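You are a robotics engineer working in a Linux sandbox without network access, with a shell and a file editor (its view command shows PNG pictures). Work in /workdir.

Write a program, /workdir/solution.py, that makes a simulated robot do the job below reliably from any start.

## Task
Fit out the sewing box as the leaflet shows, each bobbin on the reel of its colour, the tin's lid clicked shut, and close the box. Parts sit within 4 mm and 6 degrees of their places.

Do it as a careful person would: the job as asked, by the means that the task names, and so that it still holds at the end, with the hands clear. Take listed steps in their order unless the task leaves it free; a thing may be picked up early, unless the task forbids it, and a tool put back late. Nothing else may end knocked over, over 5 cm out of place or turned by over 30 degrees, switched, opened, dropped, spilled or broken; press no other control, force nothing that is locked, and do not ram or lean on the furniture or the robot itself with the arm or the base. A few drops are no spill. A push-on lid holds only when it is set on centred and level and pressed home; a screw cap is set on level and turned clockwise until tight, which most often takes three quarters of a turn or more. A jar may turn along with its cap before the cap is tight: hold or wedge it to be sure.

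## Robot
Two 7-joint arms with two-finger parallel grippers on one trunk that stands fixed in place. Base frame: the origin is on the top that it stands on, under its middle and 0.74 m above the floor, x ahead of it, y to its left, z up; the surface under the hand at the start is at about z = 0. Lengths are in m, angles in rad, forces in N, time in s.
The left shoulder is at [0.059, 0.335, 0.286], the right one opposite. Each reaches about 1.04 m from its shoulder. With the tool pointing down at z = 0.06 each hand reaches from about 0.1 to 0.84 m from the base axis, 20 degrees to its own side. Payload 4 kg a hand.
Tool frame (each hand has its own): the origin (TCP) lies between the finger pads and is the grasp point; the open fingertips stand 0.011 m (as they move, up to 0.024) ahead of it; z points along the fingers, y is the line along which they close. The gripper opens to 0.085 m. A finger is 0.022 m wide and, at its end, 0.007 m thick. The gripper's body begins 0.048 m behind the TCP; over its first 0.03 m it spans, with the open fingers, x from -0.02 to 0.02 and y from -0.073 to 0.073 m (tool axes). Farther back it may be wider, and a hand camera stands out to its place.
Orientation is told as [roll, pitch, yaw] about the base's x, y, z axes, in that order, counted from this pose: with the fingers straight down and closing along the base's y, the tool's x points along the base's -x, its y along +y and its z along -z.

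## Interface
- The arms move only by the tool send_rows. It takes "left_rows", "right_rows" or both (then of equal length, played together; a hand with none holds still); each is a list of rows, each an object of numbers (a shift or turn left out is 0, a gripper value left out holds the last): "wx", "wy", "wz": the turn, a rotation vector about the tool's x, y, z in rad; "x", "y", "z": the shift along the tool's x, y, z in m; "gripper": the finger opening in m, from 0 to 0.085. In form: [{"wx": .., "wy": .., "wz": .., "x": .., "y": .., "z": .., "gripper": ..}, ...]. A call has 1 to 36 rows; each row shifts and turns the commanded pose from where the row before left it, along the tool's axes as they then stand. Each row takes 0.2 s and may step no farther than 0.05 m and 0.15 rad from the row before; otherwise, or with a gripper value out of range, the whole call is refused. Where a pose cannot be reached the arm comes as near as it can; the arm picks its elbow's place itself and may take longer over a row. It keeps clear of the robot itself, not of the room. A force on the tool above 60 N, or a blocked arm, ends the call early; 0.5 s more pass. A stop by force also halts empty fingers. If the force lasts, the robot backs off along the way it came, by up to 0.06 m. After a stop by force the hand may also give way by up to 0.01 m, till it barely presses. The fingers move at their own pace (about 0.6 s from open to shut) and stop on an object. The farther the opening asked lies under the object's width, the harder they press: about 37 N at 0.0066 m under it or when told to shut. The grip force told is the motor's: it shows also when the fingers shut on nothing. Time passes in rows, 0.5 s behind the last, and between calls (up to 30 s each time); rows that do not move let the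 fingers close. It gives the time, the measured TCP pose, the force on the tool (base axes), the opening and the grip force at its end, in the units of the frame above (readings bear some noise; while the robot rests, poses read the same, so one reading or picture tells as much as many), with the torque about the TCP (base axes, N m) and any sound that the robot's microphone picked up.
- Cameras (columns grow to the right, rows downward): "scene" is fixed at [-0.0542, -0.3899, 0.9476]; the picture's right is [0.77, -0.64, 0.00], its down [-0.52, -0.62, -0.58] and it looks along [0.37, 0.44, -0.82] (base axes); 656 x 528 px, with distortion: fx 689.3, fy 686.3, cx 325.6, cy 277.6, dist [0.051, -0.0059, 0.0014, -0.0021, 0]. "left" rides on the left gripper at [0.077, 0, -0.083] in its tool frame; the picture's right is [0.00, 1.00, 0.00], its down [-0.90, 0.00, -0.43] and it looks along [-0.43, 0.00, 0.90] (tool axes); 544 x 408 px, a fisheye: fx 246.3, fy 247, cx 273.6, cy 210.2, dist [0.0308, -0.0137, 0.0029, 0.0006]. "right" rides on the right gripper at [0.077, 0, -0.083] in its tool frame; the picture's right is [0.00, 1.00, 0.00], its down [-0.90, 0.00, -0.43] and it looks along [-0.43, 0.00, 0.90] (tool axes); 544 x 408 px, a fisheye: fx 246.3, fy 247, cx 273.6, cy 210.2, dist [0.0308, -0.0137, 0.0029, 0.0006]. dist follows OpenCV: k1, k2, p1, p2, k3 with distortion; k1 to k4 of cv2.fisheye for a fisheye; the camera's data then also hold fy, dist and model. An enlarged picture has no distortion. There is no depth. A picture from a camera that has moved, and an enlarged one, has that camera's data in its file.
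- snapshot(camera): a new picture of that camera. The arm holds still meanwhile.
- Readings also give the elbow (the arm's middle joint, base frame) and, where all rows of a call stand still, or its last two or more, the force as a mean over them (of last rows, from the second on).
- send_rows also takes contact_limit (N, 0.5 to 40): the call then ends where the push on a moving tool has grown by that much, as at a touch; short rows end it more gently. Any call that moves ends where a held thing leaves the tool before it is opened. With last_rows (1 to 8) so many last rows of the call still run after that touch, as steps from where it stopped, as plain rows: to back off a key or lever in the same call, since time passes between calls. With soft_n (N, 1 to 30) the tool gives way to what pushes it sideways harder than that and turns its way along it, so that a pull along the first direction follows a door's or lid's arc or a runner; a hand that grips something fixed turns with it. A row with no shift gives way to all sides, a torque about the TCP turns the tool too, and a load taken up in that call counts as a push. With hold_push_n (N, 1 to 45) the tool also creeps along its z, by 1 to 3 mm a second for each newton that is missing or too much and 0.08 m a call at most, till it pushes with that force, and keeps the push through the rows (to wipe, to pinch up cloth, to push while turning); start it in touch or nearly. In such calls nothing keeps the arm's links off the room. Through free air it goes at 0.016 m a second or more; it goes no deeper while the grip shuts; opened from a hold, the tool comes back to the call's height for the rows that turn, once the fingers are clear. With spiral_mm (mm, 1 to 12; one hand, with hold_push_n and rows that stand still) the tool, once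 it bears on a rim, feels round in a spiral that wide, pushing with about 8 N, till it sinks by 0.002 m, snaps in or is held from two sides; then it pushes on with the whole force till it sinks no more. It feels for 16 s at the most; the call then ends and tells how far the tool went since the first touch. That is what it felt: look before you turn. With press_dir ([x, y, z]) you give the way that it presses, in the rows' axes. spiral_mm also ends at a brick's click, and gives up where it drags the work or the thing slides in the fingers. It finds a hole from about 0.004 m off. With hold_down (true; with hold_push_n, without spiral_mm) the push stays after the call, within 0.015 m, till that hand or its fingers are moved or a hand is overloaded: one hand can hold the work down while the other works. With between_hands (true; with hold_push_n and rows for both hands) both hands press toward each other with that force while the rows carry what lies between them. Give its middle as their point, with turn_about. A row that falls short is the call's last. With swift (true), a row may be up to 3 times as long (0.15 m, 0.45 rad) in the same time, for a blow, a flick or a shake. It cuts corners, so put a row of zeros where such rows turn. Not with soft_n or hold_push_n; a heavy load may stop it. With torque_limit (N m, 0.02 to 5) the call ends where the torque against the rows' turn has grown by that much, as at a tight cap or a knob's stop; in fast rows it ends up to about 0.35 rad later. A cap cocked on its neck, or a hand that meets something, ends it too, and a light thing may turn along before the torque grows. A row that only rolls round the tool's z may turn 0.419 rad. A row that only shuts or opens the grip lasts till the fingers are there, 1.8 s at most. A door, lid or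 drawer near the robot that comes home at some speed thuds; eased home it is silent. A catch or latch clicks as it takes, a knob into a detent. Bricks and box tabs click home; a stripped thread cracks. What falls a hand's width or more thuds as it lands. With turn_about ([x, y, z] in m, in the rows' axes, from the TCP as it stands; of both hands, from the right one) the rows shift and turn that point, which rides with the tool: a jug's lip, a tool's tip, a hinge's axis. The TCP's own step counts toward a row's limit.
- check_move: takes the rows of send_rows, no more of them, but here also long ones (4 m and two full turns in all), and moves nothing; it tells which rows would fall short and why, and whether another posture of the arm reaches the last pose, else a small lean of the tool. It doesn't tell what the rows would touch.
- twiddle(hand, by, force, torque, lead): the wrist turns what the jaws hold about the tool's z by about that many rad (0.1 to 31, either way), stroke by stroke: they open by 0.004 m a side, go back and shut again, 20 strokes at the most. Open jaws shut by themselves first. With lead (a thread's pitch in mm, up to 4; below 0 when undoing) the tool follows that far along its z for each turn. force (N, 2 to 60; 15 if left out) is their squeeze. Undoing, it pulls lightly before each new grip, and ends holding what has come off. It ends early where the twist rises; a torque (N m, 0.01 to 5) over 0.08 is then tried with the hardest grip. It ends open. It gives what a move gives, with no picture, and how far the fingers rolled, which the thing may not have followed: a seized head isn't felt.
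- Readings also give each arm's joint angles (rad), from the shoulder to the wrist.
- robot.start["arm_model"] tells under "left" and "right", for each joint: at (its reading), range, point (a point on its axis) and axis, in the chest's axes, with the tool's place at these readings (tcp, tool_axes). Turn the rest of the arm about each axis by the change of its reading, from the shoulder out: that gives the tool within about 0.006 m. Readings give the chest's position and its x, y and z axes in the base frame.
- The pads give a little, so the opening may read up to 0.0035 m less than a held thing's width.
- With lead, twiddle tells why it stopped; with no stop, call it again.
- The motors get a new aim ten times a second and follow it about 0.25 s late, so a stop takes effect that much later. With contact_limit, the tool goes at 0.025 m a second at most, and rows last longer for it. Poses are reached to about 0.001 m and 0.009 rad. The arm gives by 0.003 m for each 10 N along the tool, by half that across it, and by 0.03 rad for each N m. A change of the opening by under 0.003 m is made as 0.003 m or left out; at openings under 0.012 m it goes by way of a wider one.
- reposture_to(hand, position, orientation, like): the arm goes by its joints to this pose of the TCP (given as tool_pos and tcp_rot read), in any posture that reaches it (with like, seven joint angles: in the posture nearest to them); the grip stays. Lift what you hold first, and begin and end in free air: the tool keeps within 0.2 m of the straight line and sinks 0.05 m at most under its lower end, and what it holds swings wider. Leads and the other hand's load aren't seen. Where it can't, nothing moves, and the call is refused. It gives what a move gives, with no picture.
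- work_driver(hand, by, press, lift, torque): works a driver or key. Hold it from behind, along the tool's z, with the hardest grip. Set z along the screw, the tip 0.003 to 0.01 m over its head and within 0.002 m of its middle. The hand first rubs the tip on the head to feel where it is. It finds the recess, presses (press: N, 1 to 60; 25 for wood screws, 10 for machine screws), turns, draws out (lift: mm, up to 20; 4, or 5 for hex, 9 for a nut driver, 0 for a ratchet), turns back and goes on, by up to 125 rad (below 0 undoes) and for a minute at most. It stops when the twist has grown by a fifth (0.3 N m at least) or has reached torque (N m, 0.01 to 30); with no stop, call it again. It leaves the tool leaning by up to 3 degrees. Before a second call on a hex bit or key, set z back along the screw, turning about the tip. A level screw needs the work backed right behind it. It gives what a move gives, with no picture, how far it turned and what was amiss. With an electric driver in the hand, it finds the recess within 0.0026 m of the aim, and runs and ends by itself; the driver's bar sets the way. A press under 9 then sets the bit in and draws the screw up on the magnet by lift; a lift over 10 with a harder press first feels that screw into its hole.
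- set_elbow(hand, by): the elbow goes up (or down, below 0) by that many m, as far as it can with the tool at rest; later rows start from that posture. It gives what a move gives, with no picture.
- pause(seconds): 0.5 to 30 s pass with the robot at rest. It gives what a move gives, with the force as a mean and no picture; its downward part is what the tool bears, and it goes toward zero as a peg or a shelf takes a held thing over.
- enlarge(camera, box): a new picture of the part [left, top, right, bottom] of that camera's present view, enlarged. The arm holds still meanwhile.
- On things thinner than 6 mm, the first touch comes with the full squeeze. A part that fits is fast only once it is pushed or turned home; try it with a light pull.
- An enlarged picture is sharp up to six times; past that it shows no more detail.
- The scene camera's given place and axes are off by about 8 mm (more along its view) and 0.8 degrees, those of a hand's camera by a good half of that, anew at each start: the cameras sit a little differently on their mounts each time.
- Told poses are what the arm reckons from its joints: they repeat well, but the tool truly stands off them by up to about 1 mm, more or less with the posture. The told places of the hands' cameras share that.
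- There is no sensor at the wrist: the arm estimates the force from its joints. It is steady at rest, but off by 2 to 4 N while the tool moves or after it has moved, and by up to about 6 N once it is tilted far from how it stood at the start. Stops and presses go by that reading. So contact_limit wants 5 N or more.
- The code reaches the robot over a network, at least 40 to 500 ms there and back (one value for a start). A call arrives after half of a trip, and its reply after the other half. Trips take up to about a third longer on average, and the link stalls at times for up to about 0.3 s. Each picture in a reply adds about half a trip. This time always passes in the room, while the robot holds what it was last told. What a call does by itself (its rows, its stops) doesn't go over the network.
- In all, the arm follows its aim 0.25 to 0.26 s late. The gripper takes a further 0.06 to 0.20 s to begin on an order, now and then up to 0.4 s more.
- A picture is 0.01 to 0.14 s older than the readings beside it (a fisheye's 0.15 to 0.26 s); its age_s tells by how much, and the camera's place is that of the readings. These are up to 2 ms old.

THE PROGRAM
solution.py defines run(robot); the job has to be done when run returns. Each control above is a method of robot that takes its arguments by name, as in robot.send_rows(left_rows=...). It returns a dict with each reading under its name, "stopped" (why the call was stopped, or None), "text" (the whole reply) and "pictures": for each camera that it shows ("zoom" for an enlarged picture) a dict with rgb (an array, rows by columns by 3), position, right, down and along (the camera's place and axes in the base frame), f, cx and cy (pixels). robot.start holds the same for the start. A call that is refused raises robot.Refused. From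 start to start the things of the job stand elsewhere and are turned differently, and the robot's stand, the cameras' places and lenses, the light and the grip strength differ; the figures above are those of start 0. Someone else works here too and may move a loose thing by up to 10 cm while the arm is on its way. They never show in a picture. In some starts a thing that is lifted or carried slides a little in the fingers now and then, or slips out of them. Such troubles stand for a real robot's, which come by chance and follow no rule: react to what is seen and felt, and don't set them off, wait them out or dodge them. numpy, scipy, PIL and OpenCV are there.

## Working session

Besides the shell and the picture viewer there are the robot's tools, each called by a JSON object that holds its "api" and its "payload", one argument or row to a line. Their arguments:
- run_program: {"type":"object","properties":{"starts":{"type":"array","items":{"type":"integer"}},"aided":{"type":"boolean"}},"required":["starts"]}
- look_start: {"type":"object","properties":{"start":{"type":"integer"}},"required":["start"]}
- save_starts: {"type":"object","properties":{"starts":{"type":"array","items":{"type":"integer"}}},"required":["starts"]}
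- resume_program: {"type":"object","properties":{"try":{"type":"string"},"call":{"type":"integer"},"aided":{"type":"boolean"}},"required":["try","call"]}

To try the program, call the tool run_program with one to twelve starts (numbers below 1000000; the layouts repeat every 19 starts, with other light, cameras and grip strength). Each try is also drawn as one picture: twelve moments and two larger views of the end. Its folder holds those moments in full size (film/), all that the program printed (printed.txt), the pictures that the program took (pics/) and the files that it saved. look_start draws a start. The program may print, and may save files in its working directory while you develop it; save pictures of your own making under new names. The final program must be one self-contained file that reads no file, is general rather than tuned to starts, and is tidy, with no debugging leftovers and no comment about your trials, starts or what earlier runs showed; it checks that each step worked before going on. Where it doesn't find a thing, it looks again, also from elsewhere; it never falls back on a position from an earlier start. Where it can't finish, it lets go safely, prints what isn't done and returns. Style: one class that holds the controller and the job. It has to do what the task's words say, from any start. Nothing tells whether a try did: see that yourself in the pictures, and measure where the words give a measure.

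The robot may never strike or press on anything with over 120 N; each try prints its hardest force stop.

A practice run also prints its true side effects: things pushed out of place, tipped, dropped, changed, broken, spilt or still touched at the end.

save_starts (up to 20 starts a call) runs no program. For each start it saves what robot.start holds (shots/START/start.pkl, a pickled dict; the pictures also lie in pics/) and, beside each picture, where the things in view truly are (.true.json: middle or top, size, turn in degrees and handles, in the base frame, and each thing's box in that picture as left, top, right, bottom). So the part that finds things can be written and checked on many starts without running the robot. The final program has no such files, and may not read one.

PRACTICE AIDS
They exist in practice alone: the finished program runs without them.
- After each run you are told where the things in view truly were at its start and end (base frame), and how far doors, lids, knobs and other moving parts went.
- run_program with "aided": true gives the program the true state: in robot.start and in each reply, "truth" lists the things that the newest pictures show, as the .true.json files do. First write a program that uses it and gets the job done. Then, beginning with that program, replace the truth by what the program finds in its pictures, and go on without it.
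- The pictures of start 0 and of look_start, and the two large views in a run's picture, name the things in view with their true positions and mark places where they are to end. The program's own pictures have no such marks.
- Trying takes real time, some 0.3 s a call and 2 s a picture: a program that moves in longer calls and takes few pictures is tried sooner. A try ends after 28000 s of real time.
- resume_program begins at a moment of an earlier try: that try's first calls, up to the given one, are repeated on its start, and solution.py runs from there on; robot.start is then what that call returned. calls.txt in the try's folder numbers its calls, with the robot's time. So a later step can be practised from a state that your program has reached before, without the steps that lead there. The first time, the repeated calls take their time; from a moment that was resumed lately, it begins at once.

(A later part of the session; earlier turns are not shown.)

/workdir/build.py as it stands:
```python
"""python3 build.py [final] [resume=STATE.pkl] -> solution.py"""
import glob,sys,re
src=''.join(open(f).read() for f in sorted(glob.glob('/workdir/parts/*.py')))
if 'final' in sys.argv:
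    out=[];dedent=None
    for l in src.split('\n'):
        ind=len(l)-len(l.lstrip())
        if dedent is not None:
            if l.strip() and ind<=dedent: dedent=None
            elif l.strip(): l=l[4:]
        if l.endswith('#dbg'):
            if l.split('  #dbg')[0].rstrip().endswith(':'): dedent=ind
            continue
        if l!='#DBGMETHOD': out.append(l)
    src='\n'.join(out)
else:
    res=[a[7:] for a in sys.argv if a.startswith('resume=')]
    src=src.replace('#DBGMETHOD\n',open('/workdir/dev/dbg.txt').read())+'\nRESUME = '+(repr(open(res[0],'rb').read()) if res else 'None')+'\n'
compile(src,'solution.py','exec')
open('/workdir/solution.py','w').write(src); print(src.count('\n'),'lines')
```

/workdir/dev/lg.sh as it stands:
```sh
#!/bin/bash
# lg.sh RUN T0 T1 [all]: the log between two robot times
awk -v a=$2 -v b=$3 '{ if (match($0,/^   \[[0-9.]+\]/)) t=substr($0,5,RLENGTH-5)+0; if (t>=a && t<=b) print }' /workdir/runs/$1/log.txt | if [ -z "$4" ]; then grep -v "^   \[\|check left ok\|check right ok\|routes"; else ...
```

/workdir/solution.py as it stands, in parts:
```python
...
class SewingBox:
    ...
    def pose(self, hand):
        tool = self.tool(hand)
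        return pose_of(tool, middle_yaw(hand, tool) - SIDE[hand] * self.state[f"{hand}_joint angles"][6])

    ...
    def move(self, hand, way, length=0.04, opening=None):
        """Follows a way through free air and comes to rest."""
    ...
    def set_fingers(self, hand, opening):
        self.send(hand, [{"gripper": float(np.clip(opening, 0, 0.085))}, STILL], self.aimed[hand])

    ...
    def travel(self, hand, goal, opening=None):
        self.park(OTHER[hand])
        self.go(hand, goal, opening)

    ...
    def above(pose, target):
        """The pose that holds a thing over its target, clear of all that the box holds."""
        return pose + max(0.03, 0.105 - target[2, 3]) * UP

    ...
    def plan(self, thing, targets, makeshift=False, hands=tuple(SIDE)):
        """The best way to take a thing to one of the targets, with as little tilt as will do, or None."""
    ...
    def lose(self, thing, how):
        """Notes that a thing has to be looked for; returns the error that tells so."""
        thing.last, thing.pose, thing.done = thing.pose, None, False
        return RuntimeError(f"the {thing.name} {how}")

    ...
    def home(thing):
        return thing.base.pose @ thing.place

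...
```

{"api": "resume_program", "payload": {
  "try": "027_start48",
  "call": 796
}}

```text
start 48: the program ran to its end; ended at 1917 s after 301 calls; force stops 0; side effects: none; picture: runs/030_start48/film.png
truly, at the start (base frame, m): sewing box middle [0.224, 0.161, 0.018], turned 179.0 degrees; long divider middle [0.497, 0.438, 0.026], turned -84.0 degrees; short divider middle [0.463, 0.435, 0.026], turned -84.0 degrees; short divider middle [0.429, 0.431, 0.026], turned -84.0 degrees; peg rail middle [0.322, -0.099, 0.034], turned -88.0 degrees; cotton reel middle [0.457, 0.168, 0.022], turned 74.0 degrees; full bobbin middle [0.24, -0.132, 0.006], turned 81.0 degrees; cotton reel middle [0.022, -0.199, 0.022], turned -129.0 degrees; full bobbin middle [0.479, -0.03, 0.006], turned 5.0 degrees; cotton reel middle [0.516, -0.126, 0.022], turned 110.0 degrees; full bobbin middle [0.083, -0.05, 0.006], turned -169.0 degrees; cotton reel middle [0.142, 0.007, 0.022], turned -112.0 degrees; full bobbin middle [0.225, -0.029, 0.006], turned -100.0 degrees; cotton reel middle [0.511, -0.076, 0.022], turned -86.0 degrees; full bobbin middle [0.126, -0.159, 0.006], turned -65.0 degrees; felt pincushion middle [0.464, 0.27, 0.018], turned 93.0 degrees
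truly, at the end (base frame, m): sewing box middle [0.224, 0.162, 0.018], turned 179.0 degrees; long divider middle [0.224, 0.154, 0.028], turned 179.0 degrees; short divider middle [0.264, 0.191, 0.028], turned -91.0 degrees; short divider middle [0.184, 0.193, 0.028], turned -91.0 degrees; peg rail middle [0.222, 0.113, 0.042], turned -2.0 degrees; cotton reel middle [0.313, 0.109, 0.038], turned 88.0 degrees; full bobbin middle [0.313, 0.11, 0.066], turned 79.0 degrees; cotton reel middle [0.268, 0.112, 0.038], turned 124.0 degrees; cotton reel middle [0.223, 0.114, 0.038], turned -161.0 degrees; felt pincushion middle [0.305, 0.197, 0.026], turned 152.0 degrees; steel thimble middle [0.225, 0.217, 0.019], turned -83.0 degrees; needle case middle [0.224, 0.181, 0.037], turned 156.0 degrees; box lid middle [0.224, 0.161, 0.074], turned 179.0 degrees; tin lid middle [0.144, 0.199, 0.038], turned 24.0 degrees; leaflet middle [0.454, -0.475, 0.133], turned -90.0 degrees; padded arm middle [0.191, -0.561, 0.009], turned -180.0 degrees
The job is done.
```

```bash
cd /workdir; bash dev/lg.sh 030_start48 1430 2450 | grep -v 'routes\|votes\|sweep\|check' | cut -c1-140 | awk '{k=$1} k==p && (k=="plan"||k=="examined"||k=="lower"){n++; next} {if(n)print "   (+"n")"; n=0; p=k; print}' | head -90
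```

```text
  survey0 8 views
  guess thimble 0.23 [204. 211.  13.] 2.98
  survey1 3 views
  examined thimble 0.14 0.59 [] 0.44 259 False [202. 210.  18.] 1.65
   (+4)
  plan thimble right [ 0.204  0.211  0.038  0.    -0.155 -3.024] [ 0.329 -0.021  0.032  0.    -0.7   -2.356] 5.49
   (+1)
  fit#1 needle case [ 1.  -0.6  0.   0.   0.  -0. ] [0.66] at [223.9 181.5   8.6] -31.04
  fit#2 needle case [ 0.3  0.4  0.   0.   0.  -0. ] [0.65] at [224.4 181.9   8.6] -31.04
  fit#3 needle case [-0.8 -0.2  0.9  3.7 -2.1  0. ] [0.62] at [319.7  -9.7 104.3] -89.77
  grip 0.62 0.67 [-0.8  0.3 -0.9] [ 0.004  0.002 -0.   ]
=== needle case t=1547.6 real=98
  plan thimble right [ 0.204  0.211  0.038  0.    -0.155 -3.024] [ 0.289 -0.099  0.032  0.    -0.7   -3.927] 5.13
  fit#4 thimble [ 0.3  0.   0.   0.   0.  52.5] [0.54] at [212.9 212.2  18.4] -80.23
  fit#5 thimble [ -1.2   0.1   0.    0.    0.  -19.7] [0.42] at [211.8 211.8  18.4] -81.36
  fit#6 thimble [-0.6  0.1  1.  -0.2  5.1  0. ] [0.39] at [286.  -95.5 104.6] 45.7
  grip 0.39 0.44 [-0.9  0.7 -0.4] [-0.     0.005  0.   ]
=== needle case t=1576.6 real=127
  survey2 8 views
  guess thimble 0.19 [290. -88.  10.] 1.61
  survey3 3 views
  examined thimble 0.17 0.41 [] 0.35 226 False [283. -90.  10.] 1.61
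   (+4)
  plan needle case right [ 0.32  -0.01   0.048  0.     0.    -4.451] [ 0.223  0.182  0.057  0.     0.    -4.469] 1.15
  fit#7 needle case [-0.7  0.1  0.   0.   0.  -0. ] [0.54] at [319.3  -9.9   0. ] -180.0
  fit#8 needle case [-0.   1.2  0.   0.   0.   0. ] [0.59] at [319.2  -8.7   0. ] -180.0
  fit#9 needle case [-0.3 -0.1 -0.4  0.4  2.1  0. ] [0.6] at [222.4 184.2 105.2] -181.55
  grip 0.6 0.65 [0.1 0.2 0.4] [ 0.001 -0.002 -0.   ]
  fit#10 box [ 0.7 -0.4 -0.5  0.   0.   2.4] [0.74] at [223.3 161.7  -0.3] -180.9
  lower 10 [ 0.2  0.5  0.1  2.   3.  -2.2]
   (+1)
  fit#11 needle case [-0.4  0.1  0.5 -1.7  3.7  0. ] [0.65] at [223.3 182.3   7.2] -181.03
  grip 0.65 0.7 [-0.2  0.3 -0.5] [-0.001 -0.004  0.   ]
  rise -0.3 [-0.4 -0.1]
  fit#12 needle case [-0.3 -0.4  0.   0.   0.  -0. ] [0.67] at [223.3 181.3   8. ] -180.9
  placed [ 0.5 -0.3  0. ]
=== thimble t=1653.5 real=197
  plan thimble right [ 0.275 -0.074  0.029  0.39   0.824 -3.615] [ 0.341 -0.016  0.029  0.    -0.75  -3.403] 5.04
  fit#13 thimble [ -0.4   1.4   0.    0.    0.  -32.1] [0.49] at [290.  -95.7   9.7] -41.17
  fit#14 thimble [  0.5   0.5   0.    0.    0.  -16.8] [0.42] at [290.7 -95.1   9.6] -42.13
  fit#15 thimble [-0.1  0.2  0.5 -0.1 -2.   0. ] [0.57] at [320.2  -9.7 105.4] -89.87
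  grip 0.57 0.64 [ 1.  -0.5 -0.8] [-0.025 -0.095 -0.003]
=== thimble t=1682.2 real=222
  fit#16 box [-0.3  0.2  0.   0.   0.  -2.4] [0.79] at [223.  162.   -0.2] -181.04
  fit#17 box [ 0.2 -0.6  0.1  0.   0.  -1.4] [0.81] at [223.3 161.4  -0.1] -181.12
  fit#18 long divider [-0.8  0.5  0.   0.   0.  -3.5] [0.81 0.74] at [223.5 153.6   8.2] -181.25
  fit#19 left short divider [0.2 0.1 0.  0.  0.  8. ] [0.83 0.76] at [263.7 191.3   8.2] 89.15
  fit#20 right short divider [-0.3  1.7  0.   0.   0.   5.3] [0.81 0.78] at [183.5 193.4   8.2] 89.19
  fit#21 peg rail [-0.5  0.8  0.   0.   0.  -2.3] [0.78 0.52] at [221.6 113.5   8.2] -181.85
  fit#22 red reel [ 0.5  0.1  0.   0.   0.  -0. ] [0.65 0.51] at [312.2 109.3  14.6] -181.71
  fit#23 yellow reel [-0.3 -0.7  0.   0.   0.  -0. ] [0.63 0.6 ] at [266.9 111.9  14.6] -181.71
  fit#24 green reel [-0.6  1.4  0.   0.   0.   0. ] [0.58 0.59] at [221.4 114.1  14.6] -181.71
  fit#25 blue reel [-0.5 -0.1  0.   0.   0.   0. ] [0.52 0.57] at [176.6 115.6  14.6] -181.71
  fit#26 purple reel [ 0.1  1.4  0.   0.   0.  -0. ] [0.41 0.55] at [131.  116.3  14.6] -181.71
  fit#27 red bobbin [-0.  1.  0.  0.  0. -0.] [0.55 0.5 ] at [312.4 110.2  58.4] -181.71
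  fit#28 yellow bobbin [-0.9  1.6  0.   0.   0.  -0. ] [0.59 0.45] at [266.8 112.3  58.4] -181.71
  fit#29 green bobbin [-0.1  0.5  0.   0.   0.   0. ] [0.53 0.53] at [221.9 113.1  58.4] -181.71
  fit#30 blue bobbin [-1.8  1.   0.   0.   0.   0. ] [0.55 0.58] at [176.3 114.8  58.4] -181.71
  fit#31 purple bobbin [-0.9 -0.2  0.   0.   0.   0. ] [0.48 0.59] at [130.5 115.8  58.4] -181.71
  fit#32 needle case [ 0.5  0.4  0.   0.   0.  -0. ] [0.72 0.67] at [223.8 181.3   8.2] -181.12
  plan thimble right [ 0.32  -0.01   0.035  0.     0.    -2.618] [ 0.224  0.217  0.043  0.     0.    -1.852] 1.5
  fit#33 thimble [0.9 0.8 0.  0.  0.  0. ] [0.47] at [320.9  -9.2   0. ] -225.0
  fit#34 thimble [ 0.5  0.3  0.   0.   0.  -0. ] [0.54] at [321.7  -9.2   0. ] -225.0
  fit#35 thimble [-0.   0.6 -0.8 -1.5  1.9  0. ] [0.55] at [225.2 217.9 105.4] -181.11
  grip 0.55 0.6 [ 0.6 -0.2  0.9] [0.002 0.001 0.   ]
  fit#36 box [ 0.2  0.5 -0.2  0.   0.   1.6] [0.72] at [223.5 161.8  -0.3] -181.03
  lower 13 [-0.3 -0.3 -0.6  3.  -1.  -2.4]
   (+1)
  fit#37 thimble [-0.1  0.4 -1.  -1.   1.4  0. ] [0.49] at [224.9 217.7   9. ] -181.17
  grip 0.49 0.55 [1.  1.7 1.6] [ 0.03   0.104 -0.   ]
  rise 0.1 [-0.1 -0.1]
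  fit#38 thimble [-0.2 -0.3  0.   0.   0.  -0. ] [0.53] at [224.3 217.6   8. ] -181.03
  placed [ 0.3 -0.2  0. ]
=== pincushion t=1721.4 real=254
  plan pincushion left [0.463 0.27  0.03  0.    0.    1.309] [0.305 0.197 0.038 0.    0.    2.338] 2.86
  fit#39 pincushion [ 1.1 -0.3  0.   0.   0.   0. ] [0.35] at [463.9 270.    0. ] -240.0
  fit#40 pincushion [-0.3  1.2  0.   0.   0.   0. ] [0.27] at [463.2 271.2   0. ] -240.0
  fit#41 pincushion [ 0.5  0.4  0.4  0.3 12.5  0. ] [0.26] at [304.4 197.4 103. ] -181.5
  grip 0.26 0.31 [ 0.2 -0.8 -0.4] [ 0.009 -0.009  0.   ]
  fit#42 box [-0.2 -0.3  0.9  0.   0.   6.3] [0.79] at [223.3 161.5   0.5] -180.67
  lower 38 [-0.3 -0.5 -0.5  2.  -2.  -0.5]
   (+1)
  fit#43 pincushion [ 0.1 -0.3 -0.2 -0.2 -2.4  0. ] [0.36] at [304.9 197.2   7.9] -180.7
  grip 0.36 0.41 [0.3 0.1 0.2] [-0.002  0.002  0.   ]
  rise -1.1 [ 0.2 -0.1]
  fit#44 pincushion [ 1.2 -1.   0.   0.   0.   0. ] [0.38] at [305.9 196.3   8.8] -180.67
  placed [0.9 1.2 0. ]
=== button tin t=1759.1 real=288
  plan button tin right [ 0.403 -0.096  0.037  0.    -0.25  -2.618] [ 0.141  0.198  0.046  0.    -0.25  -2.63 ] 2.65
  fit#45 button tin [-0.7  0.3  0.   0.   0.   0. ] [0.61] at [403.8 -95.4   0. ] -180.0
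```

```bash
cd /workdir && cat > dev/e3.py <<'E'
ROUNDS = 9
class Trial(SewingBox):
    def put(self, thing, plan):
        if not hasattr(self, 'drops'):
            self.rng = np.random.default_rng(int(1e4 * np.abs(self.robot.start['left_tool_pos']).sum() + 1e4 * abs(self.box.pose[0, 3])))
            self.drops = {self.parts[self.rng.integers(5, 14)].name, self.parts[self.rng.integers(14, 19)].name}
        if thing.name in self.drops:
            self.drops.remove(thing.name); h = plan.hand
            self.travel(h, self.above(plan.put, self.home(thing)))
            a = self.rng.uniform(0, 6.3)
            self.move(h, [self.aimed[h] + [*self.rng.uniform(0.006, 0.022) * np.array([np.cos(a), np.sin(a)]), -0.02, 0, 0, 0]])
            self.set_fingers(h, self.held.width + 0.0001) if False else None
            self.held = None
            self.set_fingers(h, thing.width + 0.02)
            raise self.lose(thing, "was dropped on purpose")
        super().put(thing, plan)
def run(robot):
    Trial(robot).run()
E
cp -r parts bak/parts_2125; python3 build.py; cp solution.py bak/solution_dbg_2125.py; cat dev/e3.py >> solution.py
```

```text
1937 lines
```

{"api": "run_program", "payload": {
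  "starts": [2,4,5,7,11,12]
}}

```text
start 2: the program ran to its end; ended at 1799 s after 944 calls; force stops 0; side effects: none; picture: runs/031_start2/film.png
truly, at the start (base frame, m): sewing box middle [0.28, 0.189, 0.018], turned -94.0 degrees; long divider middle [0.437, 0.501, 0.026], turned -98.0 degrees; short divider middle [0.403, 0.506, 0.026], turned -98.0 degrees; short divider middle [0.369, 0.511, 0.026], turned -98.0 degrees; peg rail middle [0.361, -0.123, 0.034], turned -88.0 degrees; cotton reel middle [0.223, -0.085, 0.022], turned 49.0 degrees; full bobbin middle [0.113, 0.19, 0.006], turned 38.0 degrees; cotton reel middle [0.445, 0.225, 0.022], turned -52.0 degrees; full bobbin middle [0.16, -0.182, 0.006], turned 87.0 degrees; cotton reel middle [0.095, -0.047, 0.022], turned 157.0 degrees; full bobbin middle [0.502, -0.045, 0.006], turned 161.0 degrees; cotton reel middle [0.43, 0.066, 0.022], turned 100.0 degrees; full bobbin middle [0.055, -0.119, 0.006], turned 28.0 degrees; cotton reel middle [0.451, -0.083, 0.022], turned 21.0 degrees; full bobbin middle [0.255, -0.037, 0.006], turned 165.0 degrees; felt pincushion middle [0.488, 0.133, 0.018], turned -80.0 degrees
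truly, at the end (base frame, m): sewing box middle [0.281, 0.189, 0.018], turned -94.0 degrees; long divider middle [0.288, 0.188, 0.028], turned -94.0 degrees; short divider middle [0.253, 0.231, 0.028], turned -4.0 degrees; short divider middle [0.247, 0.151, 0.028], turned -4.0 degrees; peg rail middle [0.329, 0.186, 0.042], turned -94.0 degrees; cotton reel middle [0.336, 0.275, 0.038], turned 60.0 degrees; full bobbin middle [0.336, 0.275, 0.066], turned 34.0 degrees; cotton reel middle [0.333, 0.231, 0.038], turned -57.0 degrees; full bobbin middle [0.333, 0.231, 0.066], turned 97.0 degrees; cotton reel middle [0.329, 0.185, 0.038], turned 138.0 degrees; full bobbin middle [0.329, 0.186, 0.066], turned -158.0 degrees; cotton reel middle [0.327, 0.141, 0.038], turned 111.0 degrees; cotton reel middle [0.323, 0.097, 0.038], turned 17.0 degrees; full bobbin middle [0.323, 0.096, 0.066], turned 142.0 degrees; felt pincushion middle [0.25, 0.273, 0.026], turned -45.0 degrees; steel thimble middle [0.225, 0.193, 0.019], turned -10.0 degrees
At 1009 s: the purple bobbin was dropped on purpose
At 1353 s: the pincushion was dropped on purpose
The job is done.

start 4: the program ran to its end; ended at 2277 s after 1164 calls; force stops 0; side effects: none; picture: runs/031_start4/film.png
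truly, at the start (base frame, m): sewing box middle [0.285, 0.185, 0.018], turned -90.0 degrees; long divider middle [0.455, 0.418, 0.026], turned -79.0 degrees; short divider middle [0.422, 0.412, 0.026], turned -79.0 degrees; short divider middle [0.389, 0.405, 0.026], turned -79.0 degrees; peg rail middle [0.354, -0.094, 0.034], turned -89.0 degrees; cotton reel middle [0.214, -0.135, 0.022], turned 177.0 degrees; full bobbin middle [0.141, 0.055, 0.006], turned 5.0 degrees; cotton reel middle [0.27, -0.14, 0.022], turned -154.0 degrees; full bobbin middle [0.48, 0.072, 0.006], turned 139.0 degrees; cotton reel middle [0.223, -0.2, 0.022], turned -35.0 degrees; full bobbin middle [0.175, -0.222, 0.006], turned 82.0 degrees; cotton reel middle [0.08, -0.136, 0.022], turned 62.0 degrees; full bobbin middle [0.132, -0.253, 0.006], turned -62.0 degrees; cotton reel middle [0.278, -0.235, 0.022], turned -178.0 degrees; full bobbin middle [0.1, 0.18, 0.006], turned -30.0 degrees; felt pincushion middle [0.438, 0.141, 0.018], turned -9.0 degrees
truly, at the end (base frame, m): sewing box middle [0.285, 0.185, 0.018], turned -90.0 degrees; long divider middle [0.293, 0.184, 0.028], turned -90.0 degrees; short divider middle [0.254, 0.144, 0.028], turned 0.0 degrees; short divider middle [0.254, 0.225, 0.028], turned 0.0 degrees; peg rail middle [0.333, 0.184, 0.042], turned -91.0 degrees; cotton reel middle [0.334, 0.274, 0.038], turned -170.0 degrees; full bobbin middle [0.334, 0.274, 0.066], turned 19.0 degrees; cotton reel middle [0.333, 0.23, 0.038], turned -154.0 degrees; full bobbin middle [0.344, 0.205, 0.026], turned 49.0 degrees; cotton reel middle [0.332, 0.184, 0.038], turned 10.0 degrees; full bobbin middle [0.175, -0.222, 0.006], turned 82.0 degrees; cotton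 reel middle [0.333, 0.14, 0.038], turned 74.0 degrees; full bobbin middle [0.132, -0.253, 0.006], turned -62.0 degrees; cotton reel middle [0.333, 0.094, 0.038], turned -164.0 degrees; full bobbin middle [0.1, 0.18, 0.006], turned -30.0 degrees; felt pincushion middle [0.438, 0.141, 0.018], turned -9.0 degrees
At 242 s: the left short divider has slipped out of the fingers
At 586 s: the blue reel isn't between the fingers
At 828 s: the yellow bobbin was dropped on purpose
At 1589 s: the yellow bobbin is not to be seen
At 2244 s: the yellow bobbin is not to be seen
Not in place: yellow bobbin, green bobbin, blue bobbin, purple bobbin, needle case, thimble, pincushion, button tin, tin lid, box lid

start 5: the program ran to its end; ended at 1601 s after 890 calls; force stops 0; side effects: none; picture: runs/031_start5/film.png
truly, at the start (base frame, m): sewing box middle [0.285, 0.185, 0.018], turned -90.0 degrees; long divider middle [0.482, 0.449, 0.026], turned -74.0 degrees; short divider middle [0.45, 0.439, 0.026], turned -74.0 degrees; short divider middle [0.417, 0.43, 0.026], turned -74.0 degrees; peg rail middle [0.331, -0.108, 0.034], turned -89.0 degrees; cotton reel middle [0.151, -0.017, 0.022], turned -175.0 degrees; full bobbin middle [0.14, 0.226, 0.006], turned 130.0 degrees; cotton reel middle [0.546, -0.093, 0.022], turned 111.0 degrees; full bobbin middle [0.122, -0.211, 0.006], turned 17.0 degrees; cotton reel middle [0.065, -0.117, 0.022], turned 164.0 degrees; full bobbin middle [0.49, 0.09, 0.006], turned -39.0 degrees; cotton reel middle [0.399, -0.216, 0.022], turned 47.0 degrees; full bobbin middle [0.112, -0.167, 0.006], turned -163.0 degrees; cotton reel middle [0.104, 0.151, 0.022], turned -75.0 degrees; full bobbin middle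 [0.445, 0.099, 0.006], turned 109.0 degrees; felt pincushion middle [0.57, -0.18, 0.018], turned -70.0 degrees
truly, at the end (base frame, m): sewing box middle [0.285, 0.185, 0.018], turned -90.0 degrees; long divider middle [0.293, 0.184, 0.028], turned -90.0 degrees; short divider middle [0.255, 0.144, 0.028], turned 0.0 degrees; short divider middle [0.254, 0.224, 0.028], turned 0.0 degrees; peg rail middle [0.335, 0.184, 0.042], turned -90.0 degrees; cotton reel middle [0.334, 0.274, 0.038], turned 140.0 degrees; full bobbin middle [0.335, 0.274, 0.066], turned 130.0 degrees; cotton reel middle [0.335, 0.23, 0.038], turned 80.0 degrees; full bobbin middle [0.335, 0.229, 0.066], turned 2.0 degrees; cotton reel middle [0.334, 0.185, 0.038], turned -121.0 degrees; full bobbin middle [0.335, 0.184, 0.066], turned -54.0 degrees; cotton reel middle [0.335, 0.139, 0.038], turned 62.0 degrees; full bobbin middle [0.335, 0.139, 0.066], turned -148.0 degrees; cotton reel middle [0.333, 0.094, 0.038], turned -82.0 degrees; full bobbin middle [0.334, 0.094, 0.066], turned 114.0 degrees; felt pincushion middle [0.248, 0.266, 0.026], turned -9.0 degrees
At 614 s: the purple reel was dropped on purpose
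At 918 s: the needle case was dropped on purpose
At 1076 s: the needle case isn't where it was
At 1207 s: it found no way there; nothing moved
At 1212 s: it found no way there; nothing moved
The job is done.

start 7: the program ran to its end; ended at 3925 s after 1750 calls; force stops 0; side effects: none; picture: runs/031_start7/film.png
truly, at the start (base frame, m): sewing box middle [0.315, 0.198, 0.018], turned -82.0 degrees; long divider middle [0.496, 0.454, 0.026], turned -81.0 degrees; short divider middle [0.463, 0.449, 0.026], turned -81.0 degrees; short divider middle [0.429, 0.443, 0.026], turned -81.0 degrees; peg rail middle [0.338, -0.103, 0.034], turned -88.0 degrees; cotton reel middle [0.437, -0.126, 0.022], turned -10.0 degrees; full bobbin middle [0.399, -0.065, 0.006], turned 104.0 degrees; cotton reel middle [0.164, 0.25, 0.022], turned 126.0 degrees; full bobbin middle [0.194, 0.0, 0.006], turned 162.0 degrees; cotton reel middle [0.474, -0.051, 0.022], turned 160.0 degrees; full bobbin middle [0.171, 0.089, 0.006], turned -89.0 degrees; cotton reel middle [0.09, -0.04, 0.022], turned -125.0 degrees; full bobbin middle [0.147, -0.011, 0.006], turned -146.0 degrees; cotton reel middle [0.102, 0.223, 0.022], turned 107.0 degrees; full bobbin middle [0.461, 0.19, 0.006], turned -28.0 degrees; felt pincushion middle [0.472, 0.072, 0.018], turned -51.0 degrees
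truly, at the end (base frame, m): sewing box middle [0.315, 0.198, 0.018], turned -82.0 degrees; long divider middle [0.322, 0.199, 0.028], turned -82.0 degrees; short divider middle [0.289, 0.154, 0.028], turned 8.0 degrees; short divider middle [0.279, 0.234, 0.028], turned 8.0 degrees; peg rail middle [0.363, 0.206, 0.042], turned -83.0 degrees; cotton reel middle [0.351, 0.294, 0.038], turned -2.0 degrees; full bobbin middle [0.352, 0.295, 0.066], turned 112.0 degrees; cotton reel middle [0.357, 0.251, 0.038], turned 164.0 degrees; full bobbin middle [0.357, 0.25, 0.066], turned 170.0 degrees; cotton reel middle [0.362, 0.205, 0.038], turned 153.0 degrees; full bobbin middle [0.363, 0.206, 0.066], turned -80.0 degrees; cotton reel middle [0.368, 0.16, 0.038], turned -148.0 degrees; full bobbin middle [0.345, 0.137, 0.026], turned 23.0 degrees; cotton reel middle [0.373, 0.116, 0.038], turned 39.0 degrees; full bobbin middle [0.461, 0.19, 0.006], turned -28.0 degrees; felt pincushion middle [0.472, 0.072, 0.018], turned -51.0 degrees
At 748 s: the blue bobbin was dropped on purpose
At 1337 s: the blue bobbin isn't where it was
At 2272 s: the blue bobbin is not to be seen
At 3119 s: the right hand has no clear way
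At 3914 s: the right hand has no clear way
Not in place: blue bobbin, purple bobbin, needle case, thimble, pincushion, button tin, tin lid, box lid

start 11: the program ran to its end; ended at 2120 s after 1040 calls; force stops 0; side effects: none; picture: runs/031_start11/film.png
truly, at the start (base frame, m): sewing box middle [0.253, 0.166, 0.018], turned 112.0 degrees; long divider middle [0.448, 0.433, 0.026], turned -95.0 degrees; short divider middle [0.414, 0.436, 0.026], turned -95.0 degrees; short divider middle [0.38, 0.44, 0.026], turned -95.0 degrees; peg rail middle [0.345, -0.145, 0.034], turned -90.0 degrees; cotton reel middle [0.068, -0.068, 0.022], turned -76.0 degrees; full bobbin middle [0.269, -0.215, 0.006], turned 113.0 degrees; cotton reel middle [0.431, 0.185, 0.022], turned -141.0 degrees; full bobbin middle [0.222, -0.2, 0.006], turned 175.0 degrees; cotton reel middle [0.228, -0.056, 0.022], turned -146.0 degrees; full bobbin middle [0.429, -0.105, 0.006], turned -79.0 degrees; cotton reel middle [0.235, -0.134, 0.022], turned -57.0 degrees; full bobbin middle [0.444, -0.26, 0.006], turned 1.0 degrees; cotton reel middle [0.452, 0.071, 0.022], turned 99.0 degrees; full bobbin middle [0.444, 0.123, 0.006], turned 26.0 degrees; felt pincushion middle [0.475, 0.254, 0.018], turned -97.0 degrees
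truly, at the end (base frame, m): sewing box middle [0.253, 0.166, 0.018], turned 112.0 degrees; long divider middle [0.246, 0.164, 0.028], turned -68.0 degrees; short divider middle [0.297, 0.141, 0.028], turned -158.0 degrees; short divider middle [0.267, 0.215, 0.028], turned -159.0 degrees; peg rail middle [0.209, 0.149, 0.042], turned -68.0 degrees; full bobbin middle [0.242, 0.065, 0.066], turned 135.0 degrees; cotton reel middle [0.226, 0.107, 0.038], turned -146.0 degrees; full bobbin middle [0.225, 0.108, 0.066], turned 164.0 degrees; cotton reel middle [0.209, 0.149, 0.038], turned -100.0 degrees; full bobbin middle [0.209, 0.149, 0.066], turned -42.0 degrees; cotton reel middle [0.192, 0.192, 0.038], turned -80.0 degrees; full bobbin middle [0.192, 0.191, 0.066], turned 24.0 degrees; cotton reel middle [0.176, 0.233, 0.038], turned 90.0 degrees; full bobbin middle [0.176, 0.233, 0.066], turned 48.0 degrees; felt pincushion middle [0.317, 0.106, 0.026], turned -14.0 degrees; steel thimble middle [0.306, 0.187, 0.019], turned 155.0 degrees
At 653 s: the green reel isn't between the fingers
At 736 s: the green reel was dropped on purpose
At 1734 s: the tin lid was dropped on purpose
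The job is done.

start 12: the program did not end by itself; ended at 999 s after 632 calls; force stops 0; side effects: none; picture: runs/031_start12/film.png
truly, at the start (base frame, m): sewing box middle [0.285, 0.185, 0.018], turned -90.0 degrees; long divider middle [0.493, 0.479, 0.026], turned -60.0 degrees; short divider middle [0.464, 0.462, 0.026], turned -60.0 degrees; short divider middle [0.435, 0.445, 0.026], turned -60.0 degrees; peg rail middle [0.372, -0.128, 0.034], turned -91.0 degrees; cotton reel middle [0.44, -0.205, 0.022], turned 11.0 degrees; full bobbin middle [0.096, 0.262, 0.006], turned 35.0 degrees; cotton reel middle [0.46, 0.005, 0.022], turned -74.0 degrees; full bobbin middle [0.309, -0.321, 0.006], turned -36.0 degrees; cotton reel middle [0.193, -0.168, 0.022], turned -41.0 degrees; full bobbin middle [0.196, -0.007, 0.006], turned 13.0 degrees; cotton reel middle [0.276, -0.026, 0.022], turned -135.0 degrees; full bobbin middle [0.231, -0.214, 0.006], turned 9.0 degrees; cotton reel middle [0.084, 0.092, 0.022], turned -24.0 degrees; full bobbin middle [0.421, 0.156, 0.006], turned -57.0 degrees; felt pincushion middle [0.428, 0.078, 0.018], turned -90.0 degrees
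truly, at the end (base frame, m): sewing box middle [0.285, 0.186, 0.018], turned -90.0 degrees; long divider middle [0.293, 0.186, 0.028], turned -90.0 degrees; short divider middle [0.254, 0.226, 0.028], turned 0.0 degrees; short divider middle [0.254, 0.146, 0.028], turned 0.0 degrees; peg rail middle [0.334, 0.186, 0.042], turned -91.0 degrees; cotton reel middle [0.336, 0.276, 0.038], turned -98.0 degrees; full bobbin middle [0.096, 0.262, 0.006], turned 35.0 degrees; cotton reel middle [0.335, 0.232, 0.038], turned 31.0 degrees; full bobbin middle [0.309, -0.321, 0.006], turned -36.0 degrees; cotton reel middle [0.334, 0.187, 0.038], turned 147.0 degrees; full bobbin middle [0.196, -0.007, 0.006], turned 13.0 degrees; cotton reel middle [0.32, 0.163, 0.029], turned -103.0 degrees; full bobbin middle [0.246, -0.236, 0.006], turned -20.0 degrees; cotton reel middle [0.084, 0.092, 0.022], turned -24.0 degrees; full bobbin middle [0.421, 0.156, 0.006], turned -57.0 degrees; felt pincushion middle [0.428, 0.078, 0.018], turned -90.0 degrees
At 456 s: the red reel isn't between the fingers
At 596 s: the green reel has slipped out of the fingers
At 752 s: the blue reel was dropped on purpose
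```

```bash
cd /workdir; cp bak/solution_dbg_2125.py solution.py; ls runs/031_start12 | grep -v 'f[0-9]*.jpg\|survey\|state' ; tail -5 runs/031_start12/printed.txt; tail -4 runs/031_start12/calls.txt | cut -c1-200; bash dev/lg.sh 031_start12 750 1100 | grep -v 'routes\|votes\|check' | cut -c1-140 | awk '{k=$1} k==p && (k=="plan"||k=="examined"||k=="lower"){n++; next} {if(n)print "   (+"n")"; n=0; p=k; print}' | head -50; tail -3 runs/031_start12/log.txt | cut -c1-200; ls -la --time-style=full-iso runs/031_start12/log.txt runs/031_start12/film.png runs/031_start7/log.txt
```

```text
calls.txt
f051b.jpg
f052b.jpg
f053b.jpg
f054b.jpg
f055b.jpg
f056b.jpg
film
film.png
log.txt
pics
printed.txt
solution.py
At 456 s: the red reel isn't between the fingers
At 596 s: the green reel has slipped out of the fingers
At 752 s: the blue reel was dropped on purpose
629 995.1 s check_move
630 998.7 s send_rows
631 998.7 s enlarge
632 998.8 s enlarge
  TROUBLE the blue reel was dropped on purpose 
=== blue reel t=763.1 real=784
  survey8 8 views
  guess blue reel 0.18 [322. 162.  30.] 1.43
  survey9 3 views
  examined blue reel 0.07 0.56 [] 0.36 521 False [319. 163.  30.] 1.57
   (+4)
  guess blue reel 0.04 [197.   1.  24.] 0.27
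  survey10 26 views
  guess blue reel 0.08 [86. 92. 23.] 3.08
  survey11 3 views
  examined blue reel 0.04 0.53 [] 0.14 525 True [84. 92. 22.] 0.0
   (+4)
  guess blue reel 0.05 [ 542. -161.   18.] 1.54
  survey12 26 views
  check right ok
   [998.7] r 15  [ 0.2497 -0.0797  0.3503 -0.002   0.006  -0.497 ] F [0.6, -2.2, -0.1] w 0.0852 J [ 0.8  0.  -0.1 -0. ]  
  survey12 26 views
-rw-r--r-- 1 agent agent 1338856 1970-01-01 00:00:00.000000000 +0000 runs/031_start12/film.png
-rw-r--r-- 1 agent agent   52191 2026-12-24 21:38:34.022049076 +0000 runs/031_start12/log.txt
-rw-r--r-- 1 agent agent  148111 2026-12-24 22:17:31.510977505 +0000 runs/031_start7/log.txt
```

```bash
cd /workdir && free -m; cat /sys/fs/cgroup/memory.max /sys/fs/cgroup/memory.peak /sys/fs/cgroup/memory.events 2>/dev/null; dmesg 2>/dev/null | tail -5; df -h /workdir /tmp | tail -2; cat dev/dbg.txt | head -70
```

```text
               total        used        free      shared  buff/cache   available
Mem:            3984         397        3415          13         419        3587
Swap:              0           0           0
/dev/vda        252G  8.7G   73G  11% /
/dev/vda        252G  8.7G   73G  11% /

    def dbg(self, kind, *a):
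        import pickle, os, time
        if not hasattr(self, '_d'):
            self._d = Record(n=0, t0=time.time(), log=open('log.txt', 'w', buffering=1), saved=0)
        d = self._d
        np.set_printoptions(suppress=True, linewidth=200)
        if kind == 'resume':
            if RESUME is None:
                return False
            self.__dict__.update(pickle.loads(RESUME))
            for t, u in zip([self.box, *self.parts], [leaflet()[0], *leaflet()[1]]):
                t.__dict__.update({k: v for k, v in vars(u).items() if k not in ('pose', 'done', 'base', 'last', 'tried') or k not in vars(t)})
            self.aimed = {h: self.pose(h) for h in SIDE}
            self.surveyed = True
            if len(self.racks) > 1000 and not self.parts[0].done: self.racks = np.vstack([moved(t.pose, RACK.surface) for t in self.parts[:3]])
            return True
        if kind == 'send':
            h, s = a[0], self.state
            extra = ' | '.join(l for l in s['text'].split('\n') if l.strip() and not l.startswith(('left_', 'right_', 'chest', 'time', 'stopped in', 'left joints allow', 'right joints allow')))
            print(f"   [{s['time']:.1f}] {h[0]} {a[1]} { {k[:6]: v for k, v in a[2].items() if k != 'press_dir'} or ''}", np.round(self.pose(h), 4), 'F', s[h + '_ft_force'], 'w', s[h + '_gripper_width'], 'J', np.round(s[h + '_joint angles'], 1)[[0, 1, 2, 4]],
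                  'STOP ' + str(s['stopped'])[11:].replace('the force on the tool changed by as much as was asked', 'touch').split('; the commanded')[0] if s['stopped'] else '', extra[:400], file=d.log)
            return
        if kind == 'survey':
            pickle.dump(([Record(**{k: (v if k != 'image' else None) for k, v in vars(w).items() if k not in ('tint', 'slant', 'depth', 'explained')},
                                 jpg=cv2.imencode('.jpg', np.clip(w.image * 255 + .5, 0, 255).astype(np.uint8), [cv2.IMWRITE_JPEG_QUALITY, 98, cv2.IMWRITE_JPEG_SAMPLING_FACTOR, cv2.IMWRITE_JPEG_SAMPLING_FACTOR_444])[1]) for w in a[0]], self.mount), open(f'survey{d.saved}.pkl', 'wb'))
            print(f'  survey{d.saved}', len(a[0]), 'views', file=d.log)
            d.saved += 1
            return
        if kind == 'part':
            keep = {k: v for k, v in vars(self).items() if k not in ('robot', 'state', '_d', 'gauge')}
            shapes = [t.shape for t in (self.box, *self.parts)]
            for t in (self.box, *self.parts): t.shape = None
            keep['gauge'] = [0]
            open(f"state_{self.state['time']:07.1f}.pkl", 'wb').write(pickle.dumps(keep))
            for t, s in zip((self.box, *self.parts), shapes): t.shape = s
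            print(f"=== {a[0]} t={self.state['time']:.1f} real={time.time() - d.t0:.0f}", file=d.log)
            return
        if kind == 'fit':
            thing, views, others, values, support = a
            import sys
            if len(views) > 3 or not hasattr(thing, 'name') or sys._getframe(2).f_code.co_name == 'best_pose' or sys._getframe(2).f_code.co_name == 'tried' and not sys._getframe(2).f_locals['bonus']:
                return
            d.n += 1
            print(f'  fit#{d.n}', thing.name, values, support, 'at', np.round(thing.pose[:3, 3] * 1000, 1), round(np.degrees(heading(thing.pose)) - 90, 2), file=d.log)
            for k, v in enumerate(views):
                e = self.visible_edges(v, thing.shape, thing.pose, others)
                im = np.clip(v.image * (200 / max(np.percentile(v.image, 95), .2)), 0, 255).astype(np.uint8)
                for u in self.project(v, moved(inv(self.camera(v)) @ thing.pose, e[:, :3]))[0]:
                    cv2.circle(im, (int(u[0] * 16), int(u[1] * 16)), 14, (0, 255, 255), -1, cv2.LINE_AA, 4)
                cv2.imwrite(f'f{d.n:03d}{"abc"[k] if k else ""}.jpg', im[..., ::-1])
            return
        if kind == 'leaflet':
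            p = self.robot.start['pictures'].get('scene') if 'pictures' in self.robot.start else None
            pts = self.sheets[(self.sheets[:, 1] > 0.05) & (self.sheets[:, 2] > 0.08) & (self.sheets[:, 2] < 0.2)]
            if p and len(pts):
                c = moved(inv(self.told(p)), pts.mean(0)); u = p['f'] * c[:2] / c[2] + [p['cx'], p['cy']]
                u = np.clip(u, 100, [555, 427])
                cv2.imwrite('leaflet.jpg', self.robot.enlarge(camera='scene', box=[int(v) for v in (*(u - 100), *(u + 100))])['pictures']['zoom']['rgb'][..., ::-1])
            return
        if kind == 'check':
            a = (a[0], 'ok' if 'every row is in reach' in a[1] else a[1][:400])
        print(' ', kind, *a, file=d.log)
```

```bash
cd /workdir && wc -l parts/*.py && cat build.py && ls runs | tail -20 && free -m
```

```text
   294 parts/0_head.py
    63 parts/1_shapes.py
    75 parts/2_things.py
   150 parts/3_see.py
   359 parts/4_find.py
   125 parts/5_move.py
   201 parts/6_plan.py
   606 parts/7_job.py
  1873 total
"""python3 build.py [final] [resume=STATE.pkl] -> solution.py"""
import glob,sys,re
src=''.join(open(f).read() for f in sorted(glob.glob('/workdir/parts/*.py')))
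if 'final' in sys.argv:
    out=[];dedent=None
    for l in src.split('\n'):
        ind=len(l)-len(l.lstrip())
        if dedent is not None:
            if l.strip() and ind<=dedent: dedent=None
            elif l.strip(): l=l[4:]
        if l.endswith('#dbg'):
            if l.split('  #dbg')[0].rstrip().endswith(':'): dedent=ind
            continue
        if l!='#DBGMETHOD': out.append(l)
    src='\n'.join(out)
else:
    res=[a[7:] for a in sys.argv if a.startswith('resume=')]
    src=src.replace('#DBGMETHOD\n',open('/workdir/dev/dbg.txt').read())+'\nRESUME = '+(repr(open(res[0],'rb').read()) if res else 'None')+'\n'
compile(src,'solution.py','exec')
open('/workdir/solution.py','w').write(src); print(src.count('\n'),'lines')
027_start35
027_start36
027_start39
027_start43
027_start48
027_start49
028_start45
028_start46
028_start47
028_start50
028_start51
028_start67
029_start48
030_start48
031_start11
031_start12
031_start2
031_start4
031_start5
031_start7
               total        used        free      shared  buff/cache   available
Mem:            3984         384        3261          13         587        3600
Swap:              0           0           0
```

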